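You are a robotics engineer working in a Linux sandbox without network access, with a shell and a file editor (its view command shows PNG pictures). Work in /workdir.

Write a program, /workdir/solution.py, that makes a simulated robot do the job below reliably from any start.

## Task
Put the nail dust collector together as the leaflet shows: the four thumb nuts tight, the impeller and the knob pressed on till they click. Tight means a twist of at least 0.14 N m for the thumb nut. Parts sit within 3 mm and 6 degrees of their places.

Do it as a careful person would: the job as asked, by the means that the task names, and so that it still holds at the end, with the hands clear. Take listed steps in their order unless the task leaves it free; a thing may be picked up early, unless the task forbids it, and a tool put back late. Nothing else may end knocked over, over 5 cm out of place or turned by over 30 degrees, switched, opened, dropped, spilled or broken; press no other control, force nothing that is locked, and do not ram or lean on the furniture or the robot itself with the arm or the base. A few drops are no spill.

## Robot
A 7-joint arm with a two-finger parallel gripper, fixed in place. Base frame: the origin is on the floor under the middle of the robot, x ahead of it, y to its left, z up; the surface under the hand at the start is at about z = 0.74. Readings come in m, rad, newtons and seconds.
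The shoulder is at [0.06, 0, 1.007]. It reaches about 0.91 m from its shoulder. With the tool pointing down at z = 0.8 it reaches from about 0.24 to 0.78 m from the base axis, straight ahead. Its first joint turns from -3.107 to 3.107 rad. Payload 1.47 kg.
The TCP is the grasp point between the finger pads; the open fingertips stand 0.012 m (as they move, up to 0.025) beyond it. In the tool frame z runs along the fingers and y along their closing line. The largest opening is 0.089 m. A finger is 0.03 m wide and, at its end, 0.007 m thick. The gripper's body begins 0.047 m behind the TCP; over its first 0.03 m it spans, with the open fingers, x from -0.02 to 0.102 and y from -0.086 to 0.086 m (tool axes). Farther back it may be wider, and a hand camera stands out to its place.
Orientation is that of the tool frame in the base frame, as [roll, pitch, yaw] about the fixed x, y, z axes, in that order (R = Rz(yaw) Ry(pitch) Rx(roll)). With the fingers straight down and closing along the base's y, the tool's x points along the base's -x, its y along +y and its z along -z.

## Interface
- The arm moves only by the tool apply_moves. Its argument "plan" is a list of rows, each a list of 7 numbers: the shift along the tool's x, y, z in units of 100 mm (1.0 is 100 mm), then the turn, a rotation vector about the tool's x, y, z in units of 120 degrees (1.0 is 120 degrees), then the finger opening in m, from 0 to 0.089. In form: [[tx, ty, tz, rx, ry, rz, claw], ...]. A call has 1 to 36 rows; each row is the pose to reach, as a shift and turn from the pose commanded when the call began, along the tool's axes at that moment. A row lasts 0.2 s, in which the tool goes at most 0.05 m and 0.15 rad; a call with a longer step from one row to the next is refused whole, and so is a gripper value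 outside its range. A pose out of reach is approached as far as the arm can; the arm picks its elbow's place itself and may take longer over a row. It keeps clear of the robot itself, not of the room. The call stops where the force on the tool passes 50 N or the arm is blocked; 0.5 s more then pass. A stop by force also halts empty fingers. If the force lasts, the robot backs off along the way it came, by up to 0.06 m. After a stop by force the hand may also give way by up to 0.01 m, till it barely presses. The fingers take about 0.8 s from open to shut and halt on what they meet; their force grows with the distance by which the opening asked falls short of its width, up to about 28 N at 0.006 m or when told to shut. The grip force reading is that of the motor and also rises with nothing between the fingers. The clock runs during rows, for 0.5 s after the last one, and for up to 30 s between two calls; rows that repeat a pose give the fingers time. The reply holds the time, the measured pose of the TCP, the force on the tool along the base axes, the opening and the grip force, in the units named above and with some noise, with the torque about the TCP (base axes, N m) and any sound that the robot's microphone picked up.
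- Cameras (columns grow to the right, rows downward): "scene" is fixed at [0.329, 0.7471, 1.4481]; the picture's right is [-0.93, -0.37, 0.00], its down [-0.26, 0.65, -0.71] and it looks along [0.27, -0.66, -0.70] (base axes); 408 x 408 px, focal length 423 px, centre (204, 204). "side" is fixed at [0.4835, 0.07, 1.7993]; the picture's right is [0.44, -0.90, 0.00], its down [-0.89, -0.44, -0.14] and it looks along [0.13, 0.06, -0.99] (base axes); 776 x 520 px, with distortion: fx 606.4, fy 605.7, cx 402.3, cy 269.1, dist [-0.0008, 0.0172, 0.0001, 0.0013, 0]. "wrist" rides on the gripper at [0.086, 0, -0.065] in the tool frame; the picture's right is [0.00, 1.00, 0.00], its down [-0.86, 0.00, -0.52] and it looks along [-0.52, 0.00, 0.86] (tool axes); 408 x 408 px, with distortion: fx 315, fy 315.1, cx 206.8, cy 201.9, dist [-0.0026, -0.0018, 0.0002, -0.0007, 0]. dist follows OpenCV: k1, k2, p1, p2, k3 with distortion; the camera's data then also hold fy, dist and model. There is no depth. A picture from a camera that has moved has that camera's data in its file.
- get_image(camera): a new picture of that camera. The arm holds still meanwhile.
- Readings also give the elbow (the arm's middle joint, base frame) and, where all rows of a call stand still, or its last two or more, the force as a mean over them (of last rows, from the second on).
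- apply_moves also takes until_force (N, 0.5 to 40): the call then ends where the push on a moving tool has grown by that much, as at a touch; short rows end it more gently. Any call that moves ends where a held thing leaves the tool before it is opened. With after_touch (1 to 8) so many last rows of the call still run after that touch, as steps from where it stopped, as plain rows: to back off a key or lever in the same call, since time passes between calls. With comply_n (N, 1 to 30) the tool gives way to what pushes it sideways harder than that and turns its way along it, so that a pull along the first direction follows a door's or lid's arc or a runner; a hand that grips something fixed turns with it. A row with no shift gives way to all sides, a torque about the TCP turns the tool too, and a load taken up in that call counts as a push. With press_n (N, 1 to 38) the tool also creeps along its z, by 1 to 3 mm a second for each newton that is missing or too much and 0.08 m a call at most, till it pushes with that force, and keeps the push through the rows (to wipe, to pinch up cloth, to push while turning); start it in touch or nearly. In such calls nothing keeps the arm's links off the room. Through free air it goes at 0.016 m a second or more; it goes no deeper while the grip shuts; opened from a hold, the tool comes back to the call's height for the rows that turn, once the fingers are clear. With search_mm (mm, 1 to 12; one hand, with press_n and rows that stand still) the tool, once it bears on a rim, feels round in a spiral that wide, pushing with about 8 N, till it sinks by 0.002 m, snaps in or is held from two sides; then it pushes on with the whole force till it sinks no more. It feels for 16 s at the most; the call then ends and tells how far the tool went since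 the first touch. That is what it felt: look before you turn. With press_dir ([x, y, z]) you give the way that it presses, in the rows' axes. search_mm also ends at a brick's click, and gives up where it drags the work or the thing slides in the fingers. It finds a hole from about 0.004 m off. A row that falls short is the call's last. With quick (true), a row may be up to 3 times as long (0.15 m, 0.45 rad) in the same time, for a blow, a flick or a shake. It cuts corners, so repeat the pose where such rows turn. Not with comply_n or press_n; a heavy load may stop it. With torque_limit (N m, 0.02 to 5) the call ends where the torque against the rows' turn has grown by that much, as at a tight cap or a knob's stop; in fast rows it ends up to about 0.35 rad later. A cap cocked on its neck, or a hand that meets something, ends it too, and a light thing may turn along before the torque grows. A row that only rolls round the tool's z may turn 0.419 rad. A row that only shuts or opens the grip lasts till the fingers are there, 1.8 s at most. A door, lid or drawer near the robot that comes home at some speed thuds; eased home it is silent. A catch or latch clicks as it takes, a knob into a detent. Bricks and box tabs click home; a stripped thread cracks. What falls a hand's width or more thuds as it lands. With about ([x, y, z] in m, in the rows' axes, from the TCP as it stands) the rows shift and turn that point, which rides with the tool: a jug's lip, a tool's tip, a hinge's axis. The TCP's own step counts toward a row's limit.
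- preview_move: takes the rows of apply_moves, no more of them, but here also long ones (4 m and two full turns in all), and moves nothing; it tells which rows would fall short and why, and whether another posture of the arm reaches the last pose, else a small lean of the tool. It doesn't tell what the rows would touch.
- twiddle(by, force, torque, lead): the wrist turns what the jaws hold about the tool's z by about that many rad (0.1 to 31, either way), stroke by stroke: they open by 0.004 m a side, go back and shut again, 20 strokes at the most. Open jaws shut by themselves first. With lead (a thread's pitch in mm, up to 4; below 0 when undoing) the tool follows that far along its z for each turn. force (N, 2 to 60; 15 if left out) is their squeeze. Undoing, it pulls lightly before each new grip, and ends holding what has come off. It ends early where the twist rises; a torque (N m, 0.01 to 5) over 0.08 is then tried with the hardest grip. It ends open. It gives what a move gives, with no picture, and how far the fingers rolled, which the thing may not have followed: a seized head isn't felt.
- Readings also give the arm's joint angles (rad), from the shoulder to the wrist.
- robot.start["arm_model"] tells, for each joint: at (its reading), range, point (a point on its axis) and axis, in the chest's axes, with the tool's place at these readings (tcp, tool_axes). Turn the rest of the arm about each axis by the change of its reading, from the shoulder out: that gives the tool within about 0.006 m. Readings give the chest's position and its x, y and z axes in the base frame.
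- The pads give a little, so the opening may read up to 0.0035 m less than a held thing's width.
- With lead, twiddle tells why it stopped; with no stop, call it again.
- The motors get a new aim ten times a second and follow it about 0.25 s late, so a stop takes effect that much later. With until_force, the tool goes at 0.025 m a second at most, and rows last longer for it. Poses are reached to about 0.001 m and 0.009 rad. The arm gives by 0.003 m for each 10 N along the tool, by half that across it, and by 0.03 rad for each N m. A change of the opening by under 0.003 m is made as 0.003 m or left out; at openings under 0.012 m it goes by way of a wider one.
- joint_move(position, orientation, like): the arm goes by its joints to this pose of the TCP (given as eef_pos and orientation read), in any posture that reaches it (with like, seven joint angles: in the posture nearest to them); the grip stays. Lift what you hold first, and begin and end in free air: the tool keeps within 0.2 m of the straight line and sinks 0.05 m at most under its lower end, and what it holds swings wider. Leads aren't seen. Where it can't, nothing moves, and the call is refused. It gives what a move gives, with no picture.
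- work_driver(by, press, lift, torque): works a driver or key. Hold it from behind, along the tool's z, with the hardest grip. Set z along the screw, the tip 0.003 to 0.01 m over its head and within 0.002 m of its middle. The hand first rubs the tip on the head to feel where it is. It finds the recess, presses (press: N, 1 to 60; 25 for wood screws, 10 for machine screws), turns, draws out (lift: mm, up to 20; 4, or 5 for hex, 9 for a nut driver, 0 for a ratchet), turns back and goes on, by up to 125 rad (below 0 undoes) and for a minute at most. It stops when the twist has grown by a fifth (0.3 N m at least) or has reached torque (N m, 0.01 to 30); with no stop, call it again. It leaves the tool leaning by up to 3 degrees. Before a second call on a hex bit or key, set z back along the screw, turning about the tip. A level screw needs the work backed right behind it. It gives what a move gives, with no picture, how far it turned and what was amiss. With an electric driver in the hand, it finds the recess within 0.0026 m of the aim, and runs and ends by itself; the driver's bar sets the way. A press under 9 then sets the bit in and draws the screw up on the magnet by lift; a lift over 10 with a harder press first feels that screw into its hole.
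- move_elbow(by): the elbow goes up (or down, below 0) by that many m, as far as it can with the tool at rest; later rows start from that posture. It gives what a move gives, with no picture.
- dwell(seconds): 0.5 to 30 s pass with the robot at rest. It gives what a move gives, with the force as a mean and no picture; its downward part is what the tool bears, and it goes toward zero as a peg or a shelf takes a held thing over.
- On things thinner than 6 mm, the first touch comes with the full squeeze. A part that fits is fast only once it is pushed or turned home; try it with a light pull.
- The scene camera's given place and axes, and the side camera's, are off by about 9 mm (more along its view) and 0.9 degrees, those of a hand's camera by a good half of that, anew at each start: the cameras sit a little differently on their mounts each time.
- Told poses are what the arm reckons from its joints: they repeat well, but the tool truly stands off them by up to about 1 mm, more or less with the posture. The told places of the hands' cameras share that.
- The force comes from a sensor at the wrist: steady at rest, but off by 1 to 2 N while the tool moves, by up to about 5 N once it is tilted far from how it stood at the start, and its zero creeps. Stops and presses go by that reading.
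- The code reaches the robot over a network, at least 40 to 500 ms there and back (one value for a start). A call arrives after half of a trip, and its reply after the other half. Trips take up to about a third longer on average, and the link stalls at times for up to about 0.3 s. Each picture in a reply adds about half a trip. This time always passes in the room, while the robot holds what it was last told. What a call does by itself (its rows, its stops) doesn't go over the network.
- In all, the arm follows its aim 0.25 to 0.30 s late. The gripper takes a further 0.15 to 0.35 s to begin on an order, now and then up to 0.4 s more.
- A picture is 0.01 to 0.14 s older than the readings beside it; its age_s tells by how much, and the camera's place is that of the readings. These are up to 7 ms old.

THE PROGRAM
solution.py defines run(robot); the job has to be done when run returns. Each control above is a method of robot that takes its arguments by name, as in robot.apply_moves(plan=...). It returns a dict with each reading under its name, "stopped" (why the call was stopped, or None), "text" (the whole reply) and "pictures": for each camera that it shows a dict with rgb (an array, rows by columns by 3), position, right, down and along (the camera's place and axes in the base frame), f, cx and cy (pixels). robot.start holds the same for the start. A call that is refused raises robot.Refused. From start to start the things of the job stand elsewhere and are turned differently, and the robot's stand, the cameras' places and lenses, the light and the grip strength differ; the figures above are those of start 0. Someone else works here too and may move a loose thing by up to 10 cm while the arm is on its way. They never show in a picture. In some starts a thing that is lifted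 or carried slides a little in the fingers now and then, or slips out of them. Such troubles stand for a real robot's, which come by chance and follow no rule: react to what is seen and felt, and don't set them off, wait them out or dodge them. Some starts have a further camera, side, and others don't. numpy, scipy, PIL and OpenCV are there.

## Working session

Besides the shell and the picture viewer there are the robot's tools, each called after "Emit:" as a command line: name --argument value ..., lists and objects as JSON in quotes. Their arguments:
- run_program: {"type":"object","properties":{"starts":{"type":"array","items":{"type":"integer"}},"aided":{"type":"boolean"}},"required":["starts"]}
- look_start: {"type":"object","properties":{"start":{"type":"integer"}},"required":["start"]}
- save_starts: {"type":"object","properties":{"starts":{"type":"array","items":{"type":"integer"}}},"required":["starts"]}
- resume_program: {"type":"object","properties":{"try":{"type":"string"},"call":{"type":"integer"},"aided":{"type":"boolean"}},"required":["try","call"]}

Start 0 reads:
t: 0.0
eef_pos: [0.4427, -0.2985, 1.0425]
orientation: [3.142, 0.0, -3.14]
wrist_force: [0.0, 0.0, 0.0]
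torque: [0.0, 0.0, 0.0]
gripper_width: 0.0888
grip_force: 0.1
joint angles: [-0.618, 0.021, -0.045, 1.801, 0.0, 1.321, 2.477]
elbow: [0.106, -0.036, 1.299]
chest position: [0.0, 0.0, 1.007]
chest axes: [[1.0, 0.0004, 0.0], [-0.0004, 1.0, 0.0], [0.0, 0.0, 1.0]]
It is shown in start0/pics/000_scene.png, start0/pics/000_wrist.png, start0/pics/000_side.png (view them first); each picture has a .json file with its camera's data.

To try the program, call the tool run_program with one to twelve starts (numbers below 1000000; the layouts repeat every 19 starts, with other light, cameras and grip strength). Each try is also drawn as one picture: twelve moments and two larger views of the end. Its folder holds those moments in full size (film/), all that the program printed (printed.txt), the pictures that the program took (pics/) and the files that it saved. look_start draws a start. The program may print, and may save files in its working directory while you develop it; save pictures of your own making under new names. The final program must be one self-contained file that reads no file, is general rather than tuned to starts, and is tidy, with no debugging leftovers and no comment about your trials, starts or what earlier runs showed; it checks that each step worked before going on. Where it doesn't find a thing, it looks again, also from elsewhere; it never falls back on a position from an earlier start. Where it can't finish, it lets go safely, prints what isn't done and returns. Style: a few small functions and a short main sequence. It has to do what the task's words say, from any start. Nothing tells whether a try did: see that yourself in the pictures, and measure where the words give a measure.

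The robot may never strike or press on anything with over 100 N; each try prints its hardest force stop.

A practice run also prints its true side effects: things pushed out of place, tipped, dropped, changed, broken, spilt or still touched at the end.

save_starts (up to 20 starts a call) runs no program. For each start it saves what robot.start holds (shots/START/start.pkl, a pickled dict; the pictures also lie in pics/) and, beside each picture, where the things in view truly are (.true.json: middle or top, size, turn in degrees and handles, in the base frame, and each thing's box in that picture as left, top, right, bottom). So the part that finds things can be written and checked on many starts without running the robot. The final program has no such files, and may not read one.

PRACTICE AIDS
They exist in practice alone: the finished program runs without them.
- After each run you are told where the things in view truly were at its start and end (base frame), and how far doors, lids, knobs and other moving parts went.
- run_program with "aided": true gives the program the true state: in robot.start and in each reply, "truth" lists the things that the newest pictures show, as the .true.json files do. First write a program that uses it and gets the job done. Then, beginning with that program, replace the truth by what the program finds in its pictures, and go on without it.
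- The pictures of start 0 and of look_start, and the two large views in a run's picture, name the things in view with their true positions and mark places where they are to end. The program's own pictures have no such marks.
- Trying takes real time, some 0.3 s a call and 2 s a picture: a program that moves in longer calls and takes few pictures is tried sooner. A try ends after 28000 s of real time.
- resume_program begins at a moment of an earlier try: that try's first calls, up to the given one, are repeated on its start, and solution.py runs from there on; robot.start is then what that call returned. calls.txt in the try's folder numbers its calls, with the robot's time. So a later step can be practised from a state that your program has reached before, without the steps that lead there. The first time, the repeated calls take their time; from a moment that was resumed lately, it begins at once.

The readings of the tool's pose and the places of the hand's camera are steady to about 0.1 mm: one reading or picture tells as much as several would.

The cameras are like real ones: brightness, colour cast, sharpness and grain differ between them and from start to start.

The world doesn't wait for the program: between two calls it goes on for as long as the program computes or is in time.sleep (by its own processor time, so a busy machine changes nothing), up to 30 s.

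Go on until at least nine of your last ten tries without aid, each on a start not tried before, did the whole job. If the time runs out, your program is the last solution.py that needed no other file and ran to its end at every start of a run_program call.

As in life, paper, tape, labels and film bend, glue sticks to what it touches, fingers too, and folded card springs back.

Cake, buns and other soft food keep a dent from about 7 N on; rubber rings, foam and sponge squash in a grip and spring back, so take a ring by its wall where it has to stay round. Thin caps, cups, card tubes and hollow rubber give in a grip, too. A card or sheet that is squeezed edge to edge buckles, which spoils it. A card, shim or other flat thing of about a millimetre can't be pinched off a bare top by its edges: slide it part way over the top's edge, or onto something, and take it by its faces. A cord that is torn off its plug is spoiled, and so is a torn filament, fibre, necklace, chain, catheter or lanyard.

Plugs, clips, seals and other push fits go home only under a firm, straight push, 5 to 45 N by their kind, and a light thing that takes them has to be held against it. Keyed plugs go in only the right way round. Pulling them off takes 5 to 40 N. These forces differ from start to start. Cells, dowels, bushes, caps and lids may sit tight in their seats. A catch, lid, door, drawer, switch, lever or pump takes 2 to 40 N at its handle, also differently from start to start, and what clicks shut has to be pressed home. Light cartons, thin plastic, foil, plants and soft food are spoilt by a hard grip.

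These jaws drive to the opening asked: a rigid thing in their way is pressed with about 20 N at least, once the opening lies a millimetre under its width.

```bash
cd /workdir; ls -laR . | head -50; for f in start0/pics/*.json; do echo $f; cat $f; echo; done; nproc; python3 -V
```

```text
.:
total 16
drwxr-xr-x  4 agent agent 4096 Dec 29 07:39 .
drwxr-xr-x 22 root  root  4096 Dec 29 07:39 ..
drwxr-xr-x  2 agent agent 4096 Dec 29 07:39 pics
drwxr-xr-x  3 agent agent 4096 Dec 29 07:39 start0

./pics:
total 8
drwxr-xr-x 2 agent agent 4096 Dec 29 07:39 .
drwxr-xr-x 4 agent agent 4096 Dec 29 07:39 ..

./start0:
total 12
drwxr-xr-x 3 agent agent 4096 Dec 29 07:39 .
drwxr-xr-x 4 agent agent 4096 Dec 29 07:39 ..
drwxr-xr-x 2 agent agent 4096 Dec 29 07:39 pics

./start0/pics:
total 1112
drwxr-xr-x 2 agent agent   4096 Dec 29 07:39 .
drwxr-xr-x 3 agent agent   4096 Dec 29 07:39 ..
-rw-r--r-- 1 agent agent    197 Jan  1  1970 000_scene.json
-rw-r--r-- 1 agent agent 274948 Jan  1  1970 000_scene.png
-rw-r--r-- 1 agent agent    273 Jan  1  1970 000_side.json
-rw-r--r-- 1 agent agent 625921 Jan  1  1970 000_side.png
-rw-r--r-- 1 agent agent    272 Jan  1  1970 000_wrist.json
-rw-r--r-- 1 agent agent 209305 Jan  1  1970 000_wrist.png
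start0/pics/000_scene.json
{"position": [0.329, 0.7471, 1.4481], "right": [-0.9281, -0.3724, 0.0], "down": [-0.261, 0.6503, -0.7134], "along": [0.2657, -0.6621, -0.7007], "f": 422.7, "cx": 204.0, "cy": 204.0, "age_s": 0.123}
start0/pics/000_side.json
{"position": [0.4835, 0.07, 1.7993], "right": [0.4439, -0.8961, 0.0], "down": [-0.8872, -0.4395, -0.1401], "along": [0.1255, 0.0622, -0.9901], "f": 606.4, "cx": 402.3, "cy": 269.1, "fy": 605.7, "dist": [-0.0008, 0.0172, 0.0001, 0.0013, 0], "model": "radial", "age_s": 0.11}
start0/pics/000_wrist.json
{"position": [0.355, -0.2977, 1.1074], "right": [-0.0019, 1.0, -0.0002], "down": [0.856, 0.0016, 0.517], "along": [0.517, 0.0008, -0.856], "f": 315.0, "cx": 206.8, "cy": 201.9, "fy": 315.1, "dist": [-0.0026, -0.0018, 0.0002, -0.0007, 0], "model": "radial", "age_s": 0.115}
2
Python 3.13.15
```

View /workdir/start0/pics/000_scene.png

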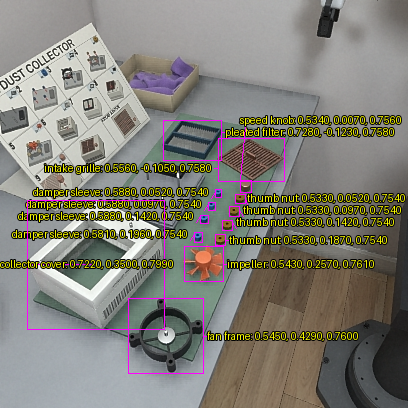

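View /workdir/start0/pics/000_wrist.png

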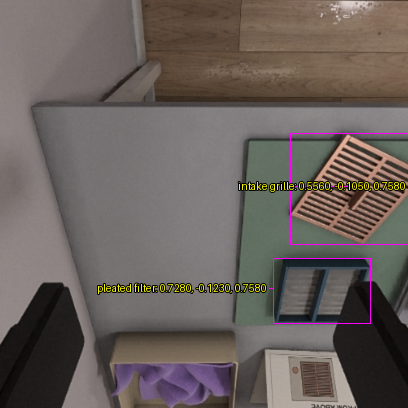

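View /workdir/start0/pics/000_side.png

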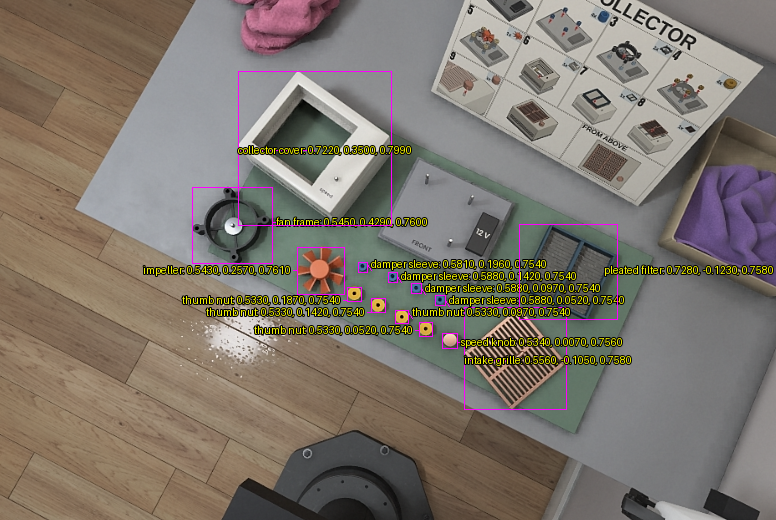

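Emit:
save_starts --starts '[0,1,2,3,4,5,6,7,8,9,10,11,12,13,14,15,16,17,18]'

```text
shots/0: start.pkl, pics/000_scene.true.json, pics/000_wrist.true.json, pics/000_side.true.json
shots/1: start.pkl, pics/000_scene.true.json, pics/000_wrist.true.json, pics/000_side.true.json
shots/2: start.pkl, pics/000_scene.true.json, pics/000_wrist.true.json, pics/000_side.true.json
shots/3: start.pkl, pics/000_scene.true.json, pics/000_wrist.true.json, pics/000_side.true.json
shots/4: start.pkl, pics/000_scene.true.json, pics/000_wrist.true.json, pics/000_side.true.json
shots/5: start.pkl, pics/000_scene.true.json, pics/000_wrist.true.json, pics/000_side.true.json
shots/6: start.pkl, pics/000_scene.true.json, pics/000_wrist.true.json, pics/000_side.true.json
shots/7: start.pkl, pics/000_scene.true.json, pics/000_wrist.true.json, pics/000_side.true.json
shots/8: start.pkl, pics/000_scene.true.json, pics/000_wrist.true.json, pics/000_side.true.json
shots/9: start.pkl, pics/000_scene.true.json, pics/000_wrist.true.json, pics/000_side.true.json
shots/10: start.pkl, pics/000_scene.true.json, pics/000_wrist.true.json, pics/000_side.true.json
shots/11: start.pkl, pics/000_scene.true.json, pics/000_wrist.true.json, pics/000_side.true.json
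shots/12: start.pkl, pics/000_scene.true.json, pics/000_wrist.true.json, pics/000_side.true.json
shots/13: start.pkl, pics/000_scene.true.json, pics/000_wrist.true.json, pics/000_side.true.json
shots/14: start.pkl, pics/000_scene.true.json, pics/000_wrist.true.json, pics/000_side.true.json
shots/15: start.pkl, pics/000_scene.true.json, pics/000_wrist.true.json, pics/000_side.true.json
shots/16: start.pkl, pics/000_scene.true.json, pics/000_wrist.true.json, pics/000_side.true.json
shots/17: start.pkl, pics/000_scene.true.json, pics/000_wrist.true.json, pics/000_side.true.json
shots/18: start.pkl, pics/000_scene.true.json, pics/000_wrist.true.json, pics/000_side.true.json
```

```bash
cd /workdir; ls -R shots | head -40; pip list 2>/dev/null
```

```text
shots:
0
1
10
11
12
13
14
15
16
17
18
2
3
4
5
6
7
8
9

shots/0:
pics
start.pkl

shots/0/pics:
000_scene.json
000_scene.png
000_scene.true.json
000_side.json
000_side.png
000_side.true.json
000_wrist.json
000_wrist.png
000_wrist.true.json

shots/1:
pics
start.pkl
```

```bash
cd /workdir; cat shots/0/pics/000_side.true.json; echo; cat shots/0/pics/000_scene.true.json; echo; python3 -c "
import pickle
s=pickle.load(open('shots/0/start.pkl','rb'))
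for k,v in s.items():
    if k=='pictures':
        for c,p in v.items(): print(c,{a:b for a,b in p.items() if a!='rgb'},p['rgb'].shape)
    else: print(k,v)
import numpy,scipy,cv2,PIL
print(numpy.__version__,scipy.__version__,cv2.__version__,PIL.__version__)
"; ls shots/*/pics/*side.png; free -g; which gcc g++ cc
```

```text
{"time_s": 0.0, "things": [{"name": "damper sleeve", "centre": [0.581, 0.196, 0.754], "size": [0.016, 0.016, 0.012], "yaw": -84.0, "tilt": 0, "foot_top_z": [0.748, 0.76], "box": [358, 262, 367, 272]}, {"name": "damper sleeve", "centre": [0.588, 0.142, 0.754], "size": [0.016, 0.016, 0.012], "yaw": -90.0, "tilt": 0, "foot_top_z": [0.748, 0.76], "box": [388, 272, 397, 282]}, {"name": "damper sleeve", "centre": [0.588, 0.097, 0.754], "size": [0.016, 0.016, 0.012], "yaw": -90.0, "tilt": 0, "foot_top_z": [0.748, 0.76], "box": [411, 283, 421, 293]}, {"name": "damper sleeve", "centre": [0.588, 0.052, 0.754], "size": [0.016, 0.016, 0.012], "yaw": -90.0, "tilt": 0, "foot_top_z": [0.748, 0.76], "box": [435, 295, 445, 305]}, {"name": "fan frame", "centre": [0.545, 0.429, 0.76], "size": [0.097, 0.097, 0.025], "yaw": -11.0, "tilt": 0, "foot_top_z": [0.748, 0.773], "box": [192, 187, 272, 263]}, {"name": "collector cover", "centre": [0.722, 0.35, 0.799], "size": [0.19, 0.16, 0.103], "yaw": -100.0, "tilt": 0, "foot_top_z": [0.748, 0.851], "box": [238, 71, 391, 225]}, {"name": "pleated filter", "centre": [0.728, -0.123, 0.758], "size": [0.122, 0.122, 0.02], "yaw": -90.0, "tilt": 0, "foot_top_z": [0.748, 0.768], "box": [519, 224, 617, 319]}, {"name": "intake grille", "centre": [0.556, -0.105, 0.758], "size": [0.122, 0.122, 0.02], "yaw": -114.0, "tilt": 0, "foot_top_z": [0.748, 0.768], "box": [464, 307, 566, 409]}, {"name": "thumb nut", "centre": [0.533, 0.187, 0.754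], "size": [0.022, 0.022, 0.012], "yaw": -90.0, "tilt": 0, "foot_top_z": [0.748, 0.76], "box": [347, 287, 361, 301]}, {"name": "thumb nut", "centre": [0.533, 0.142, 0.754], "size": [0.022, 0.022, 0.012], "yaw": -90.0, "tilt": 0, "foot_top_z": [0.748, 0.76], "box": [371, 298, 385, 312]}, {"name": "thumb nut", "centre": [0.533, 0.097, 0.754], "size": [0.022, 0.022, 0.012], "yaw": -90.0, "tilt": 0, "foot_top_z": [0.748, 0.76], "box": [395, 310, 408, 323]}, {"name": "thumb nut", "centre": [0.533, 0.052, 0.754], "size": [0.022, 0.022, 0.012], "yaw": -90.0, "tilt": 0, "foot_top_z": [0.748, 0.76], "box": [419, 322, 432, 336]}, {"name": "impeller", "centre": [0.543, 0.257, 0.761], "size": [0.079, 0.081, 0.027], "yaw": -90.0, "tilt": 0, "foot_top_z": [0.748, 0.775], "box": [297, 247, 344, 294]}, {"name": "speed knob", "centre": [0.534, 0.007, 0.756], "size": [0.024, 0.024, 0.017], "yaw": 2.0, "tilt": 0, "foot_top_z": [0.748, 0.765], "box": [442, 333, 457, 348]}]}
{"time_s": 0.0, "things": [{"name": "damper sleeve", "centre": [0.581, 0.196, 0.754], "size": [0.016, 0.016, 0.012], "yaw": -84.0, "tilt": 0, "foot_top_z": [0.748, 0.76], "box": [194, 232, 202, 242]}, {"name": "damper sleeve", "centre": [0.588, 0.142, 0.754], "size": [0.016, 0.016, 0.012], "yaw": -90.0, "tilt": 0, "foot_top_z": [0.748, 0.76], "box": [200, 215, 208, 223]}, {"name": "damper sleeve", "centre": [0.588, 0.097, 0.754], "size": [0.016, 0.016, 0.012], "yaw": -90.0, "tilt": 0, "foot_top_z": [0.748, 0.76], "box": [208, 202, 215, 210]}, {"name": "damper sleeve", "centre": [0.588, 0.052, 0.754], "size": [0.016, 0.016, 0.012], "yaw": -90.0, "tilt": 0, "foot_top_z": [0.748, 0.76], "box": [215, 189, 221, 197]}, {"name": "fan frame", "centre": [0.545, 0.429, 0.76], "size": [0.097, 0.097, 0.025], "yaw": -11.0, "tilt": 0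, "foot_top_z": [0.748, 0.773], "box": [128, 298, 203, 373]}, {"name": "collector cover", "centre": [0.722, 0.35, 0.799], "size": [0.19, 0.16, 0.103], "yaw": -100.0, "tilt": 0, "foot_top_z": [0.748, 0.851], "box": [27, 200, 164, 329]}, {"name": "pleated filter", "centre": [0.728, -0.123, 0.758], "size": [0.122, 0.122, 0.02], "yaw": -90.0, "tilt": 0, "foot_top_z": [0.748, 0.768], "box": [163, 120, 221, 160]}, {"name": "intake grille", "centre": [0.556, -0.105, 0.758], "size": [0.122, 0.122, 0.02], "yaw": -114.0, "tilt": 0, "foot_top_z": [0.748, 0.768], "box": [218, 138, 284, 181]}, {"name": "thumb nut", "centre": [0.533, 0.187, 0.754], "size": [0.022, 0.022, 0.012], "yaw": -90.0, "tilt": 0, "foot_top_z": [0.748, 0.76], "box": [215, 234, 225, 245]}, {"name": "thumb nut", "centre": [0.533, 0.142, 0.754], "size": [0.022, 0.022, 0.012], "yaw": -90.0, "tilt": 0, "foot_top_z": [0.748, 0.76], "box": [222, 220, 232, 230]}, {"name": "thumb nut", "centre": [0.533, 0.097, 0.754], "size": [0.022, 0.022, 0.012], "yaw": -90.0, "tilt": 0, "foot_top_z": [0.748, 0.76], "box": [229, 206, 239, 216]}, {"name": "thumb nut", "centre": [0.533, 0.052, 0.754], "size": [0.022, 0.022, 0.012], "yaw": -90.0, "tilt": 0, "foot_top_z": [0.748, 0.76], "box": [235, 194, 245, 203]}, {"name": "impeller", "centre": [0.543, 0.257, 0.761], "size": [0.079, 0.081, 0.027], "yaw": -90.0, "tilt": 0, "foot_top_z": [0.748, 0.775], "box": [184, 246, 223, 281]}, {"name": "speed knob", "centre": [0.534, 0.007, 0.756], "size": [0.024, 0.024, 0.017], "yaw": 2.0, "tilt": 0, "foot_top_z": [0.748, 0.765], "box": [240, 180, 251, 192]}]}
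stopped None
text t: 0.0
eef_pos: [0.4427, -0.2985, 1.0425]
orientation: [3.142, 0.0, -3.14]
wrist_force: [0.0, 0.0, 0.0]
torque: [0.0, 0.0, 0.0]
gripper_width: 0.0888
grip_force: 0.1
joint angles: [-0.618, 0.021, -0.045, 1.801, 0.0, 1.321, 2.477]
elbow: [0.106, -0.036, 1.299]
chest position: [0.0, 0.0, 1.007]
chest axes: [[1.0, 0.0004, 0.0], [-0.0004, 1.0, 0.0], [0.0, 0.0, 1.0]]
t 0.0
eef_pos [0.4427, -0.2985, 1.0425]
orientation [3.142, 0.0, -3.14]
wrist_force [0.0, 0.0, 0.0]
torque [0.0, 0.0, 0.0]
gripper_width 0.0888
grip_force 0.1
joint angles [-0.618, 0.021, -0.045, 1.801, 0.0, 1.321, 2.477]
elbow [0.106, -0.036, 1.299]
chest position [0.0, 0.0, 1.007]
chest axes [[1.0, 0.0004, 0.0], [-0.0004, 1.0, 0.0], [0.0, 0.0, 1.0]]
scene {'position': array([0.329 , 0.7471, 1.4481]), 'right': array([-0.9281, -0.3724,  0.    ]), 'down': array([-0.261 ,  0.6503, -0.7134]), 'along': array([ 0.2657, -0.6621, -0.7007]), 'f': 422.7, 'cx': 204.0, 'cy': 204.0, 'age_s': 0.123} (408, 408, 3)
wrist {'position': array([ 0.355 , -0.2977,  1.1074]), 'right': array([-1.9e-03,  1.0e+00, -2.0e-04]), 'down': array([0.856 , 0.0016, 0.517 ]), 'along': array([ 5.17e-01,  8.00e-04, -8.56e-01]), 'f': 315.0, 'cx': 206.8, 'cy': 201.9, 'fy': 315.1, 'dist': array([-0.0026, -0.0018,  0.0002, -0.0007,  0.    ]), 'model': 'radial', 'age_s': 0.115} (408, 408, 3)
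side {'position': array([0.4835, 0.07  , 1.7993]), 'right': array([ 0.4439, -0.8961,  0.    ]), 'down': array([-0.8872, -0.4395, -0.1401]), 'along': array([ 0.1255,  0.0622, -0.9901]), 'f': 606.4, 'cx': 402.3, 'cy': 269.1, 'fy': 605.7, 'dist': array([-0.0008,  0.0172,  0.0001,  0.0013,  0.    ]), 'model': 'radial', 'age_s': 0.11} (520, 776, 3)
arm_model {'at': [-0.61767, 0.02007, -0.0459, 1.80118, 0.00087, 1.32087, 2.47627], 'range': [[-3.05433, 3.05433], [-2.02458, 2.05949], [-3.05433, 3.05433], [-0.05236, 3.15905], [-3.05433, 3.05433], [-1.65806, 3.10669], [-3.05433, 3.05433]], 'point': [[0.06, 0.0, 0.0], [0.06, 0.0, 0.0], [0.0648, -0.0034, 0.2929], [0.1061, -0.0357, 0.2919], [0.3827, -0.2519, 0.2821], [0.3827, -0.2519, 0.2821], [0.4425, -0.2987, 0.1851]], 'axis': [[0.0, 0.0, 1.0], [0.5791, 0.8153, 0.0], [0.0164, -0.0116, 0.9998], [0.6159, 0.7878, -0.0009], [0.7631, -0.5969, -0.2478], [0.6161, 0.7877, -0.0001], [-0.0004, 0.0002, -1.0]], 'slides': [False, False, False, False, False, False, False], 'tcp': [0.4424, -0.2987, 0.0353], 'tool_axes': [[-1.0, -0.0016, 0.0004], [-0.0016, 1.0, 0.0002], [-0.0004, 0.0002, -1.0]]}
2.3.5 1.16.1 4.12.0 12.3.0
shots/0/pics/000_side.png
shots/1/pics/000_side.png
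shots/10/pics/000_side.png
shots/11/pics/000_side.png
shots/12/pics/000_side.png
shots/13/pics/000_side.png
shots/14/pics/000_side.png
shots/15/pics/000_side.png
shots/16/pics/000_side.png
shots/17/pics/000_side.png
shots/18/pics/000_side.png
shots/2/pics/000_side.png
shots/3/pics/000_side.png
shots/4/pics/000_side.png
shots/5/pics/000_side.png
shots/6/pics/000_side.png
shots/7/pics/000_side.png
shots/8/pics/000_side.png
shots/9/pics/000_side.png
               total        used        free      shared  buff/cache   available
Mem:               3           0           3           0           0           3
Swap:              0           0           0which: no gcc in (/usr/local/sbin:/usr/local/bin:/usr/sbin:/usr/bin:/sbin:/bin)
which: no g++ in (/usr/local/sbin:/usr/local/bin:/usr/sbin:/usr/bin:/sbin:/bin)
which: no cc in (/usr/local/sbin:/usr/local/bin:/usr/sbin:/usr/bin:/sbin:/bin)
```

```bash
cd /workdir; mkdir -p v; python3 -c "
import cv2,numpy as np
im=cv2.imread('shots/0/pics/000_side.png')
cv2.imwrite('v/a.png',cv2.resize(im[0:220,420:776],None,fx=4,fy=4,interpolation=cv2.INTER_CUBIC))
cv2.imwrite('v/b.png',cv2.resize(im[60:430,180:640],None,fx=3,fy=3,interpolation=cv2.INTER_CUBIC))
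ims=[cv2.imread(f'shots/{i}/pics/000_scene.png') for i in range(19)]
ims.append(ims[0]*0)
cv2.imwrite('v/c.png',np.vstack([np.hstack(ims[i*5:i*5+5]) for i in range(4)]))
"
```

```text
(no output)
```

View /workdir/v/a.png

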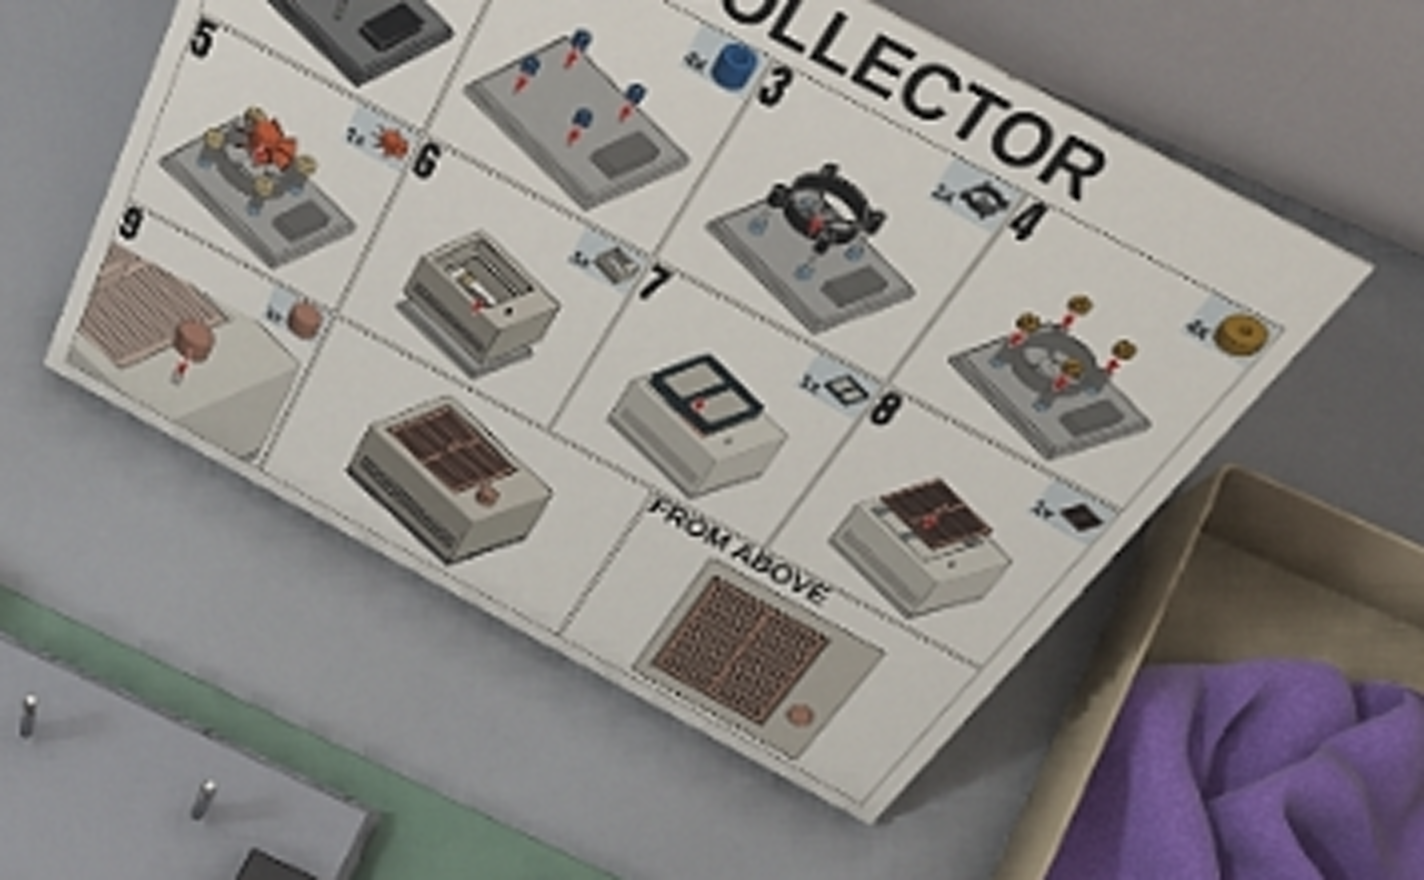

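View /workdir/v/b.png

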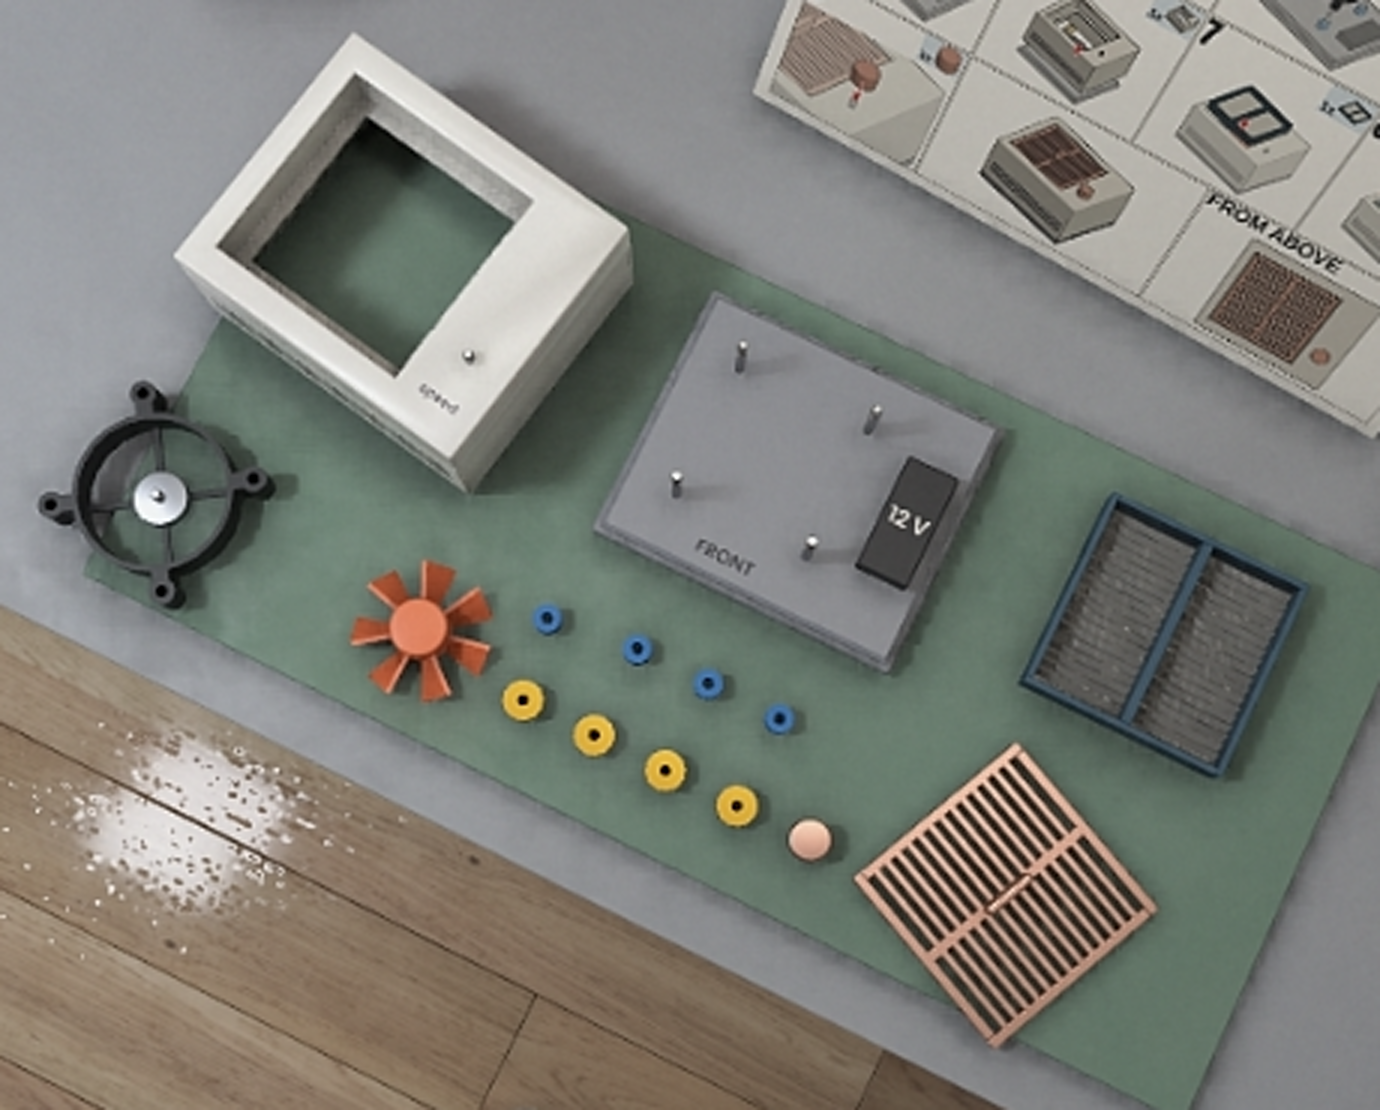

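View /workdir/v/c.png

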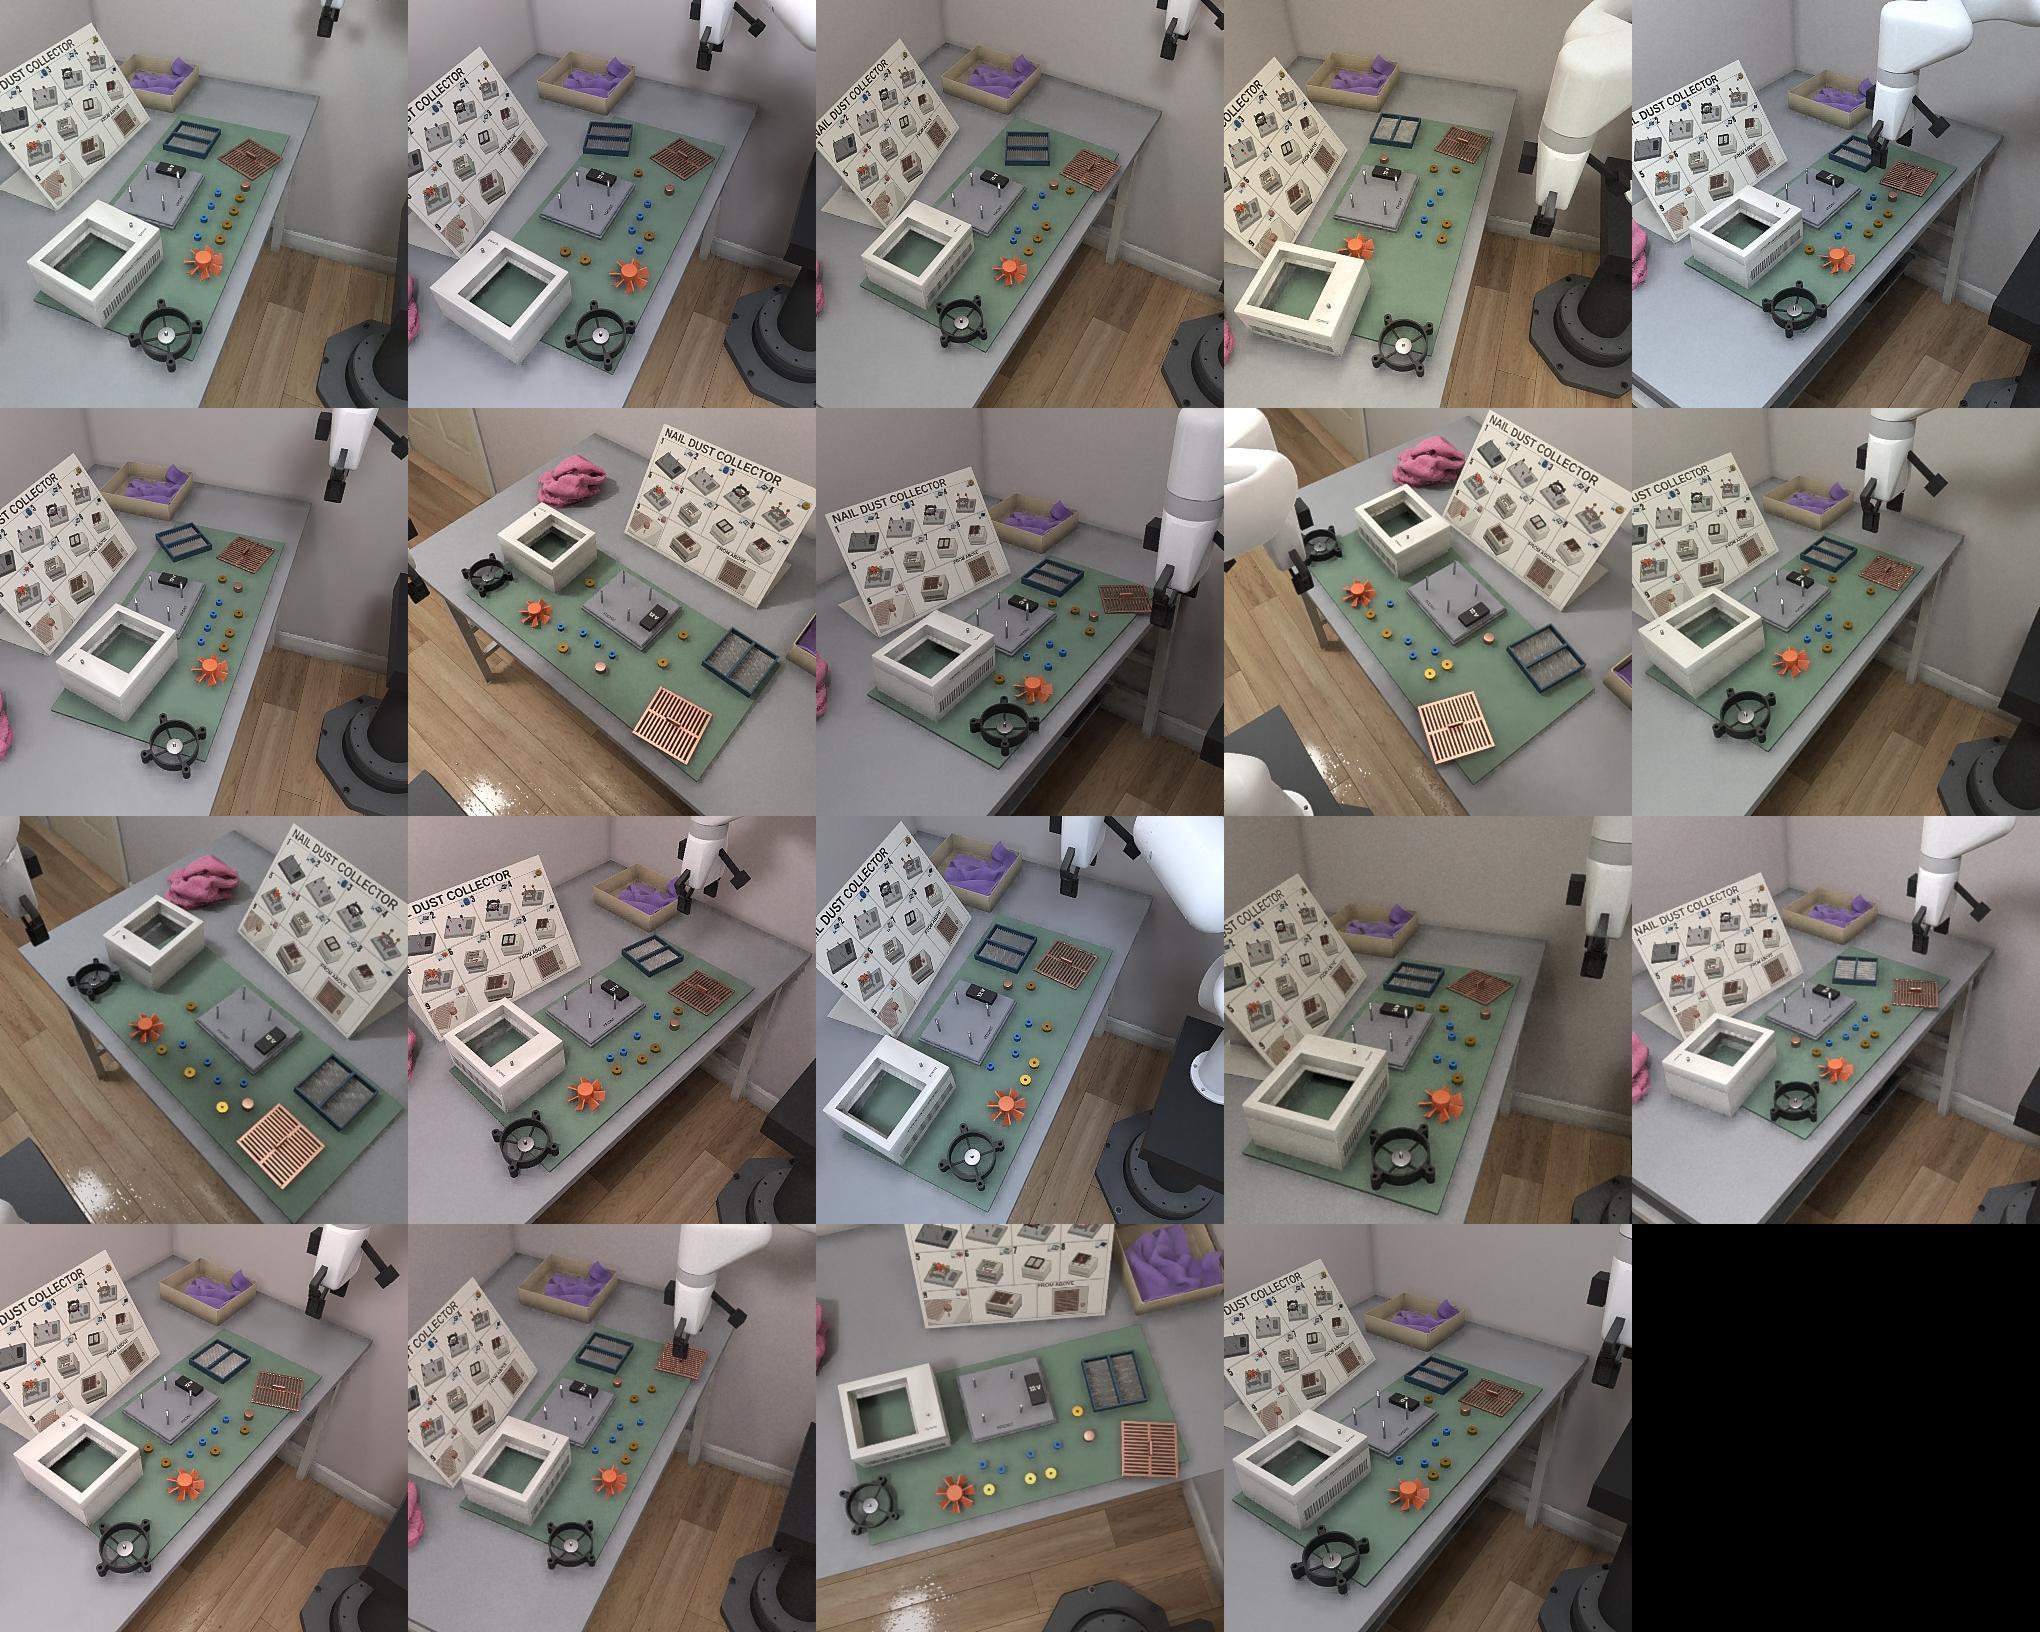

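```bash
cd /workdir; python3 -c "
import cv2,numpy as np,json,pickle,glob
ims=[cv2.resize(cv2.imread(f'shots/{i}/pics/000_side.png'),(508,340),interpolation=cv2.INTER_AREA) for i in range(19)]
ims.append(ims[0]*0)
cv2.imwrite('v/c.png',np.vstack([np.hstack(ims[i*4:i*4+4]) for i in range(5)]))
for i in range(19):
    s=pickle.load(open(f'shots/{i}/start.pkl','rb'))
    T={}
    for f in glob.glob(f'shots/{i}/pics/*.true.json'):
        for t in json.load(open(f))['things']:
            T[(t['name'],tuple(t['centre']))]=t
    print(i,s['eef_pos'],s['orientation'],s['chest position'],s['pictures']['wrist']['f'],s['pictures']['side']['position'], s['pictures']['side']['rgb'].shape)
    print('   ',' | '.join(f\"{k[0].split()[-1][:3]} {k[1][0]:.3f},{k[1][1]:.3f}\"+(f\" {t['yaw']:.0f}\" if k[0].split()[-1] in('cover','frame','filter','grille','knob') else '') for k,t in sorted(T.items())), set(t['foot_top_z'][0] for t in T.values()))
"
```

```text
0 [0.4427, -0.2985, 1.0425] [3.142, 0.0, -3.14] [0.0, 0.0, 1.007] 315.0 [0.4835 0.07   1.7993] (520, 776, 3)
    cov 0.722,0.350 -100 | sle 0.581,0.196 | sle 0.588,0.052 | sle 0.588,0.097 | sle 0.588,0.142 | fra 0.545,0.429 -11 | imp 0.543,0.257 | gri 0.556,-0.105 -114 | fil 0.728,-0.123 -90 | kno 0.534,0.007 2 | nut 0.533,0.052 | nut 0.533,0.097 | nut 0.533,0.142 | nut 0.533,0.187 {0.748}
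1 [0.4613, -0.0345, 1.0001] [3.14, -0.002, -3.142] [0.0, 0.0, 1.0069] 315.0 [-0.021   1.4569  2.015 ] (520, 776, 3)
    bas 0.618,0.302 | cov 0.626,0.620 -7 | boa 0.553,0.302 | sle 0.450,0.386 | sle 0.488,0.252 | sle 0.488,0.297 | sle 0.488,0.342 | fra 0.435,0.600 -95 | imp 0.443,0.457 | gri 0.472,0.055 -111 | fil 0.681,0.069 109 | kno 0.458,0.187 -90 | nut 0.446,0.343 | nut 0.542,0.461 | nut 0.551,0.163 | nut 0.591,0.460 {0.748, 0.74}
2 [0.4569, -0.0764, 1.0959] [3.141, 0.0, -3.14] [0.0002, 0.0, 1.007] 315.0 [1.0501 0.8308 1.5457] (520, 776, 3)
    cov 0.778,0.537 -90 | sle 0.631,0.374 | sle 0.638,0.252 | sle 0.638,0.342 | sle 0.642,0.208 | fra 0.614,0.622 -48 | imp 0.593,0.457 | gri 0.575,0.057 -5 | fil 0.761,0.072 118 | kno 0.632,0.162 -134 | nut 0.583,0.297 | nut 0.583,0.342 | nut 0.583,0.387 | nut 0.587,0.159 {0.748}
3 [0.3464, 0.3612, 0.9993] [3.141, 0.0, -3.142] [-0.0001, -0.0001, 1.0071] 315.0 [1.1096 0.6372 1.543 ] (520, 776, 3)
    cov 0.743,0.523 180 | boa 0.653,0.202 | sle 0.574,0.143 | sle 0.588,0.186 | sle 0.588,0.242 | sle 0.588,0.287 | fra 0.540,0.551 94 | imp 0.710,0.367 | gri 0.561,-0.060 78 | fil 0.759,-0.059 -176 | kno 0.751,0.066 -144 | nut 0.533,0.242 | nut 0.533,0.287 | nut 0.554,0.053 | nut 0.611,0.067 {0.748, 0.74}
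4 [0.4231, 0.2261, 1.0264] [-3.142, 0.0, -3.142] [0.0001, 0.0001, 1.0069] 315.0 [ 0.1844 -0.3084  1.5517] (520, 776, 3)
    bas 0.668,0.152 | cov 0.678,0.387 -90 | boa 0.603,0.152 | sle 0.538,0.102 | sle 0.538,0.192 | sle 0.538,0.237 | sle 0.549,0.063 | fra 0.480,0.475 73 | imp 0.493,0.307 | gri 0.518,-0.068 6 | fil 0.688,-0.083 -90 | kno 0.508,0.037 -90 | nut 0.483,0.102 | nut 0.483,0.147 | nut 0.483,0.192 | nut 0.561,0.317 {0.748, 0.74}
5 [0.3769, 0.1055, 1.0997] [3.142, 0.0, -3.142] [-0.0, -0.0, 1.0069] 315.0 [0.1831 1.4305 2.0097] (520, 776, 3)
    cov 0.720,0.420 79 | sle 0.588,0.152 | sle 0.588,0.197 | sle 0.588,0.242 | sle 0.588,0.287 | fra 0.549,0.546 89 | imp 0.543,0.357 | gri 0.577,-0.058 -14 | fil 0.760,-0.045 -42 | kno 0.558,0.087 -90 | nut 0.531,0.176 | nut 0.533,0.242 | nut 0.533,0.287 | nut 0.606,0.070 {0.748}
6 [0.349, 0.3906, 1.0047] [3.142, 0.0, -3.14] [0.0001, -0.0002, 1.007] 315.0 [0.3946 0.7232 1.6051] (520, 776, 3)
    cov 0.709,0.424 92 | sle 0.566,0.243 | sle 0.588,0.102 | sle 0.588,0.147 | sle 0.588,0.192 | fra 0.557,0.498 -8 | imp 0.556,0.319 | gri 0.547,-0.096 9 | fil 0.760,-0.125 89 | kno 0.545,0.099 72 | nut 0.528,0.198 | nut 0.645,0.003 | nut 0.710,0.282 | nut 0.735,0.011 {0.748}
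7 [0.2347, 0.3231, 1.0765] [3.141, 0.0, -3.14] [0.0, -0.0001, 1.0072] 315.0 [0.3651 1.3417 1.9465] (520, 776, 3)
    cov 0.678,0.387 -90 | sle 0.504,0.170 | sle 0.506,0.227 | sle 0.544,0.161 | sle 0.562,0.227 | fra 0.480,0.422 172 | imp 0.493,0.307 | gri 0.487,-0.108 126 | fil 0.688,-0.083 -90 | kno 0.513,0.012 -69 | nut 0.491,0.070 | nut 0.562,0.016 | nut 0.566,0.321 | nut 0.624,0.021 {0.748}
8 [0.2975, 0.2762, 1.0279] [3.138, -0.002, -3.14] [-0.0001, -0.0002, 1.0071] 315.0 [0.0975 0.7839 1.5255] (520, 776, 3)
    bas 0.618,0.202 | cov 0.628,0.437 -90 | boa 0.553,0.202 | sle 0.450,0.140 | sle 0.463,0.177 | sle 0.488,0.287 | sle 0.496,0.121 | fra 0.442,0.547 163 | imp 0.443,0.357 | gri 0.427,-0.040 71 | fil 0.681,-0.035 83 | kno 0.612,0.074 -4 | nut 0.433,0.287 | nut 0.435,0.221 | nut 0.453,0.081 | nut 0.496,0.077 {0.748, 0.74}
9 [0.4844, 0.2239, 1.0517] [-3.141, 0.0, -3.14] [-0.0001, -0.0, 1.0071] 315.0 [1.0948 0.3875 1.6206] (520, 776, 3)
    bas 0.718,0.252 | cov 0.746,0.490 83 | boa 0.653,0.252 | sle 0.555,0.297 | sle 0.588,0.247 | sle 0.588,0.292 | sle 0.588,0.337 | fra 0.564,0.571 -154 | imp 0.577,0.414 | gri 0.557,-0.007 0 | fil 0.738,0.017 -90 | kno 0.748,0.121 -165 | nut 0.533,0.247 | nut 0.533,0.337 | nut 0.552,0.101 | nut 0.663,0.114 {0.748, 0.74}
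10 [0.3721, 0.3829, 1.0696] [-3.142, 0.0, 3.142] [-0.0001, -0.0, 1.0072] 315.0 [0.4847 0.6759 1.6401] (520, 776, 3)
    cov 0.658,0.426 -171 | sle 0.525,0.050 | sle 0.527,0.168 | sle 0.538,0.097 | sle 0.561,0.008 | fra 0.485,0.458 96 | imp 0.493,0.257 | gri 0.523,-0.133 -90 | fil 0.688,-0.133 -90 | kno 0.532,-0.033 79 | nut 0.483,0.187 | nut 0.489,-0.003 | nut 0.492,0.102 | nut 0.609,0.235 {0.748, 0.74}
11 [0.5262, 0.0202, 0.9979] [-3.14, 0.0, -3.14] [-0.0001, -0.0, 1.0068] 315.0 [-0.0114 -0.1565  1.5336] (520, 776, 3)
    bas 0.618,0.252 | cov 0.633,0.504 -179 | boa 0.553,0.252 | sle 0.478,0.304 | sle 0.488,0.247 | sle 0.488,0.337 | sle 0.497,0.164 | fra 0.456,0.599 -15 | imp 0.456,0.442 | gri 0.473,0.017 -90 | fil 0.656,-0.004 -10 | kno 0.447,0.160 30 | nut 0.433,0.247 | nut 0.433,0.292 | nut 0.453,0.352 | nut 0.470,0.117 {0.748, 0.74}
12 [0.4519, -0.1006, 1.0749] [-3.141, 0.0, -3.14] [-0.0, 0.0001, 1.007] 315.0 [0.9208 0.3361 1.6318] (520, 776, 3)
    bas 0.618,0.102 | cov 0.649,0.348 -94 | boa 0.553,0.102 | sle 0.481,0.136 | sle 0.488,0.052 | sle 0.496,0.097 | sle 0.517,0.188 | fra 0.458,0.377 -90 | imp 0.443,0.257 | gri 0.478,-0.153 -97 | fil 0.638,-0.133 -90 | kno 0.581,-0.028 -20 | nut 0.433,0.142 | nut 0.433,0.187 | nut 0.445,0.045 | nut 0.528,-0.048 {0.748, 0.74}
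13 [0.339, 0.1644, 1.0113] [3.142, 0.0, -3.142] [-0.0002, 0.0002, 1.007] 315.0 [0.3289 0.1751 1.722 ] (520, 776, 3)
    cov 0.728,0.387 -90 | boa 0.653,0.152 | sle 0.553,0.199 | sle 0.581,0.113 | sle 0.588,0.192 | sle 0.596,0.078 | fra 0.568,0.435 116 | imp 0.543,0.307 | gri 0.573,-0.109 -22 | fil 0.738,-0.083 -90 | kno 0.532,0.012 -34 | nut 0.533,0.237 | nut 0.539,0.120 | nut 0.628,0.019 | nut 0.682,0.031 {0.748, 0.74}
14 [0.4173, 0.1995, 1.0626] [3.14, -0.002, 3.141] [0.0001, 0.0, 1.0071] 315.0 [0.76   0.9745 1.4197] (520, 776, 3)
    bas 0.718,0.202 | cov 0.740,0.508 98 | boa 0.653,0.202 | sle 0.588,0.152 | sle 0.588,0.197 | sle 0.588,0.242 | sle 0.609,0.284 | fra 0.557,0.488 32 | imp 0.543,0.357 | gri 0.535,-0.024 117 | fil 0.723,-0.021 -152 | kno 0.675,0.329 74 | nut 0.533,0.197 | nut 0.533,0.242 | nut 0.561,0.091 | nut 0.612,0.332 {0.748, 0.74}
15 [0.4732, -0.0373, 1.0631] [-3.14, 0.0, 3.142] [-0.0, 0.0001, 1.0072] 315.0 [1.0786 0.6005 1.515 ] (520, 776, 3)
    bas 0.718,0.152 | cov 0.724,0.426 3 | boa 0.653,0.152 | sle 0.588,0.102 | sle 0.588,0.147 | sle 0.588,0.192 | sle 0.588,0.237 | fra 0.538,0.488 135 | imp 0.543,0.307 | gri 0.547,-0.069 114 | fil 0.730,-0.059 -2 | kno 0.553,0.056 92 | nut 0.533,0.102 | nut 0.548,0.196 | nut 0.612,0.291 | nut 0.670,0.286 {0.748, 0.74}
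16 [0.4611, 0.0406, 1.0355] [3.141, 0.0, 3.141] [0.0001, 0.0001, 1.0071] 315.0 [0.3962 0.2575 1.7682] (520, 776, 3)
    bas 0.718,0.102 | cov 0.728,0.337 -90 | boa 0.653,0.102 | sle 0.549,0.062 | sle 0.588,0.097 | sle 0.588,0.142 | sle 0.612,0.189 | fra 0.546,0.440 -61 | imp 0.543,0.257 | gri 0.535,-0.200 -174 | fil 0.738,-0.133 -90 | kno 0.658,-0.040 -125 | nut 0.533,0.142 | nut 0.533,0.187 | nut 0.566,-0.056 | nut 0.594,-0.004 {0.748, 0.745, 0.74}
17 [0.426, -0.2534, 1.0171] [-3.14, 0.0, -3.14] [0.0002, 0.0001, 1.0069] 315.0 [0.321  0.9742 1.7992] (520, 776, 3)
    cov 0.728,0.387 -90 | sle 0.568,0.202 | sle 0.584,0.133 | sle 0.588,0.237 | sle 0.589,0.071 | fra 0.565,0.484 -173 | imp 0.543,0.307 | gri 0.530,-0.120 -107 | fil 0.698,-0.092 -93 | kno 0.590,0.000 -97 | nut 0.533,0.102 | nut 0.533,0.147 | nut 0.533,0.237 | nut 0.650,0.008 {0.748}
18 [0.1681, 0.3146, 1.0642] [3.141, 0.0, -3.141] [-0.0001, -0.0001, 1.007] 315.0 [ 0.2153 -0.117   1.6115] (520, 776, 3)
    cov 0.628,0.537 -90 | sle 0.468,0.367 | sle 0.488,0.252 | sle 0.488,0.297 | sle 0.517,0.388 | fra 0.459,0.649 -75 | imp 0.443,0.457 | gri 0.473,0.067 -90 | fil 0.638,0.067 -90 | kno 0.493,0.161 42 | nut 0.433,0.342 | nut 0.433,0.387 | nut 0.441,0.218 | nut 0.592,0.172 {0.748}
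```

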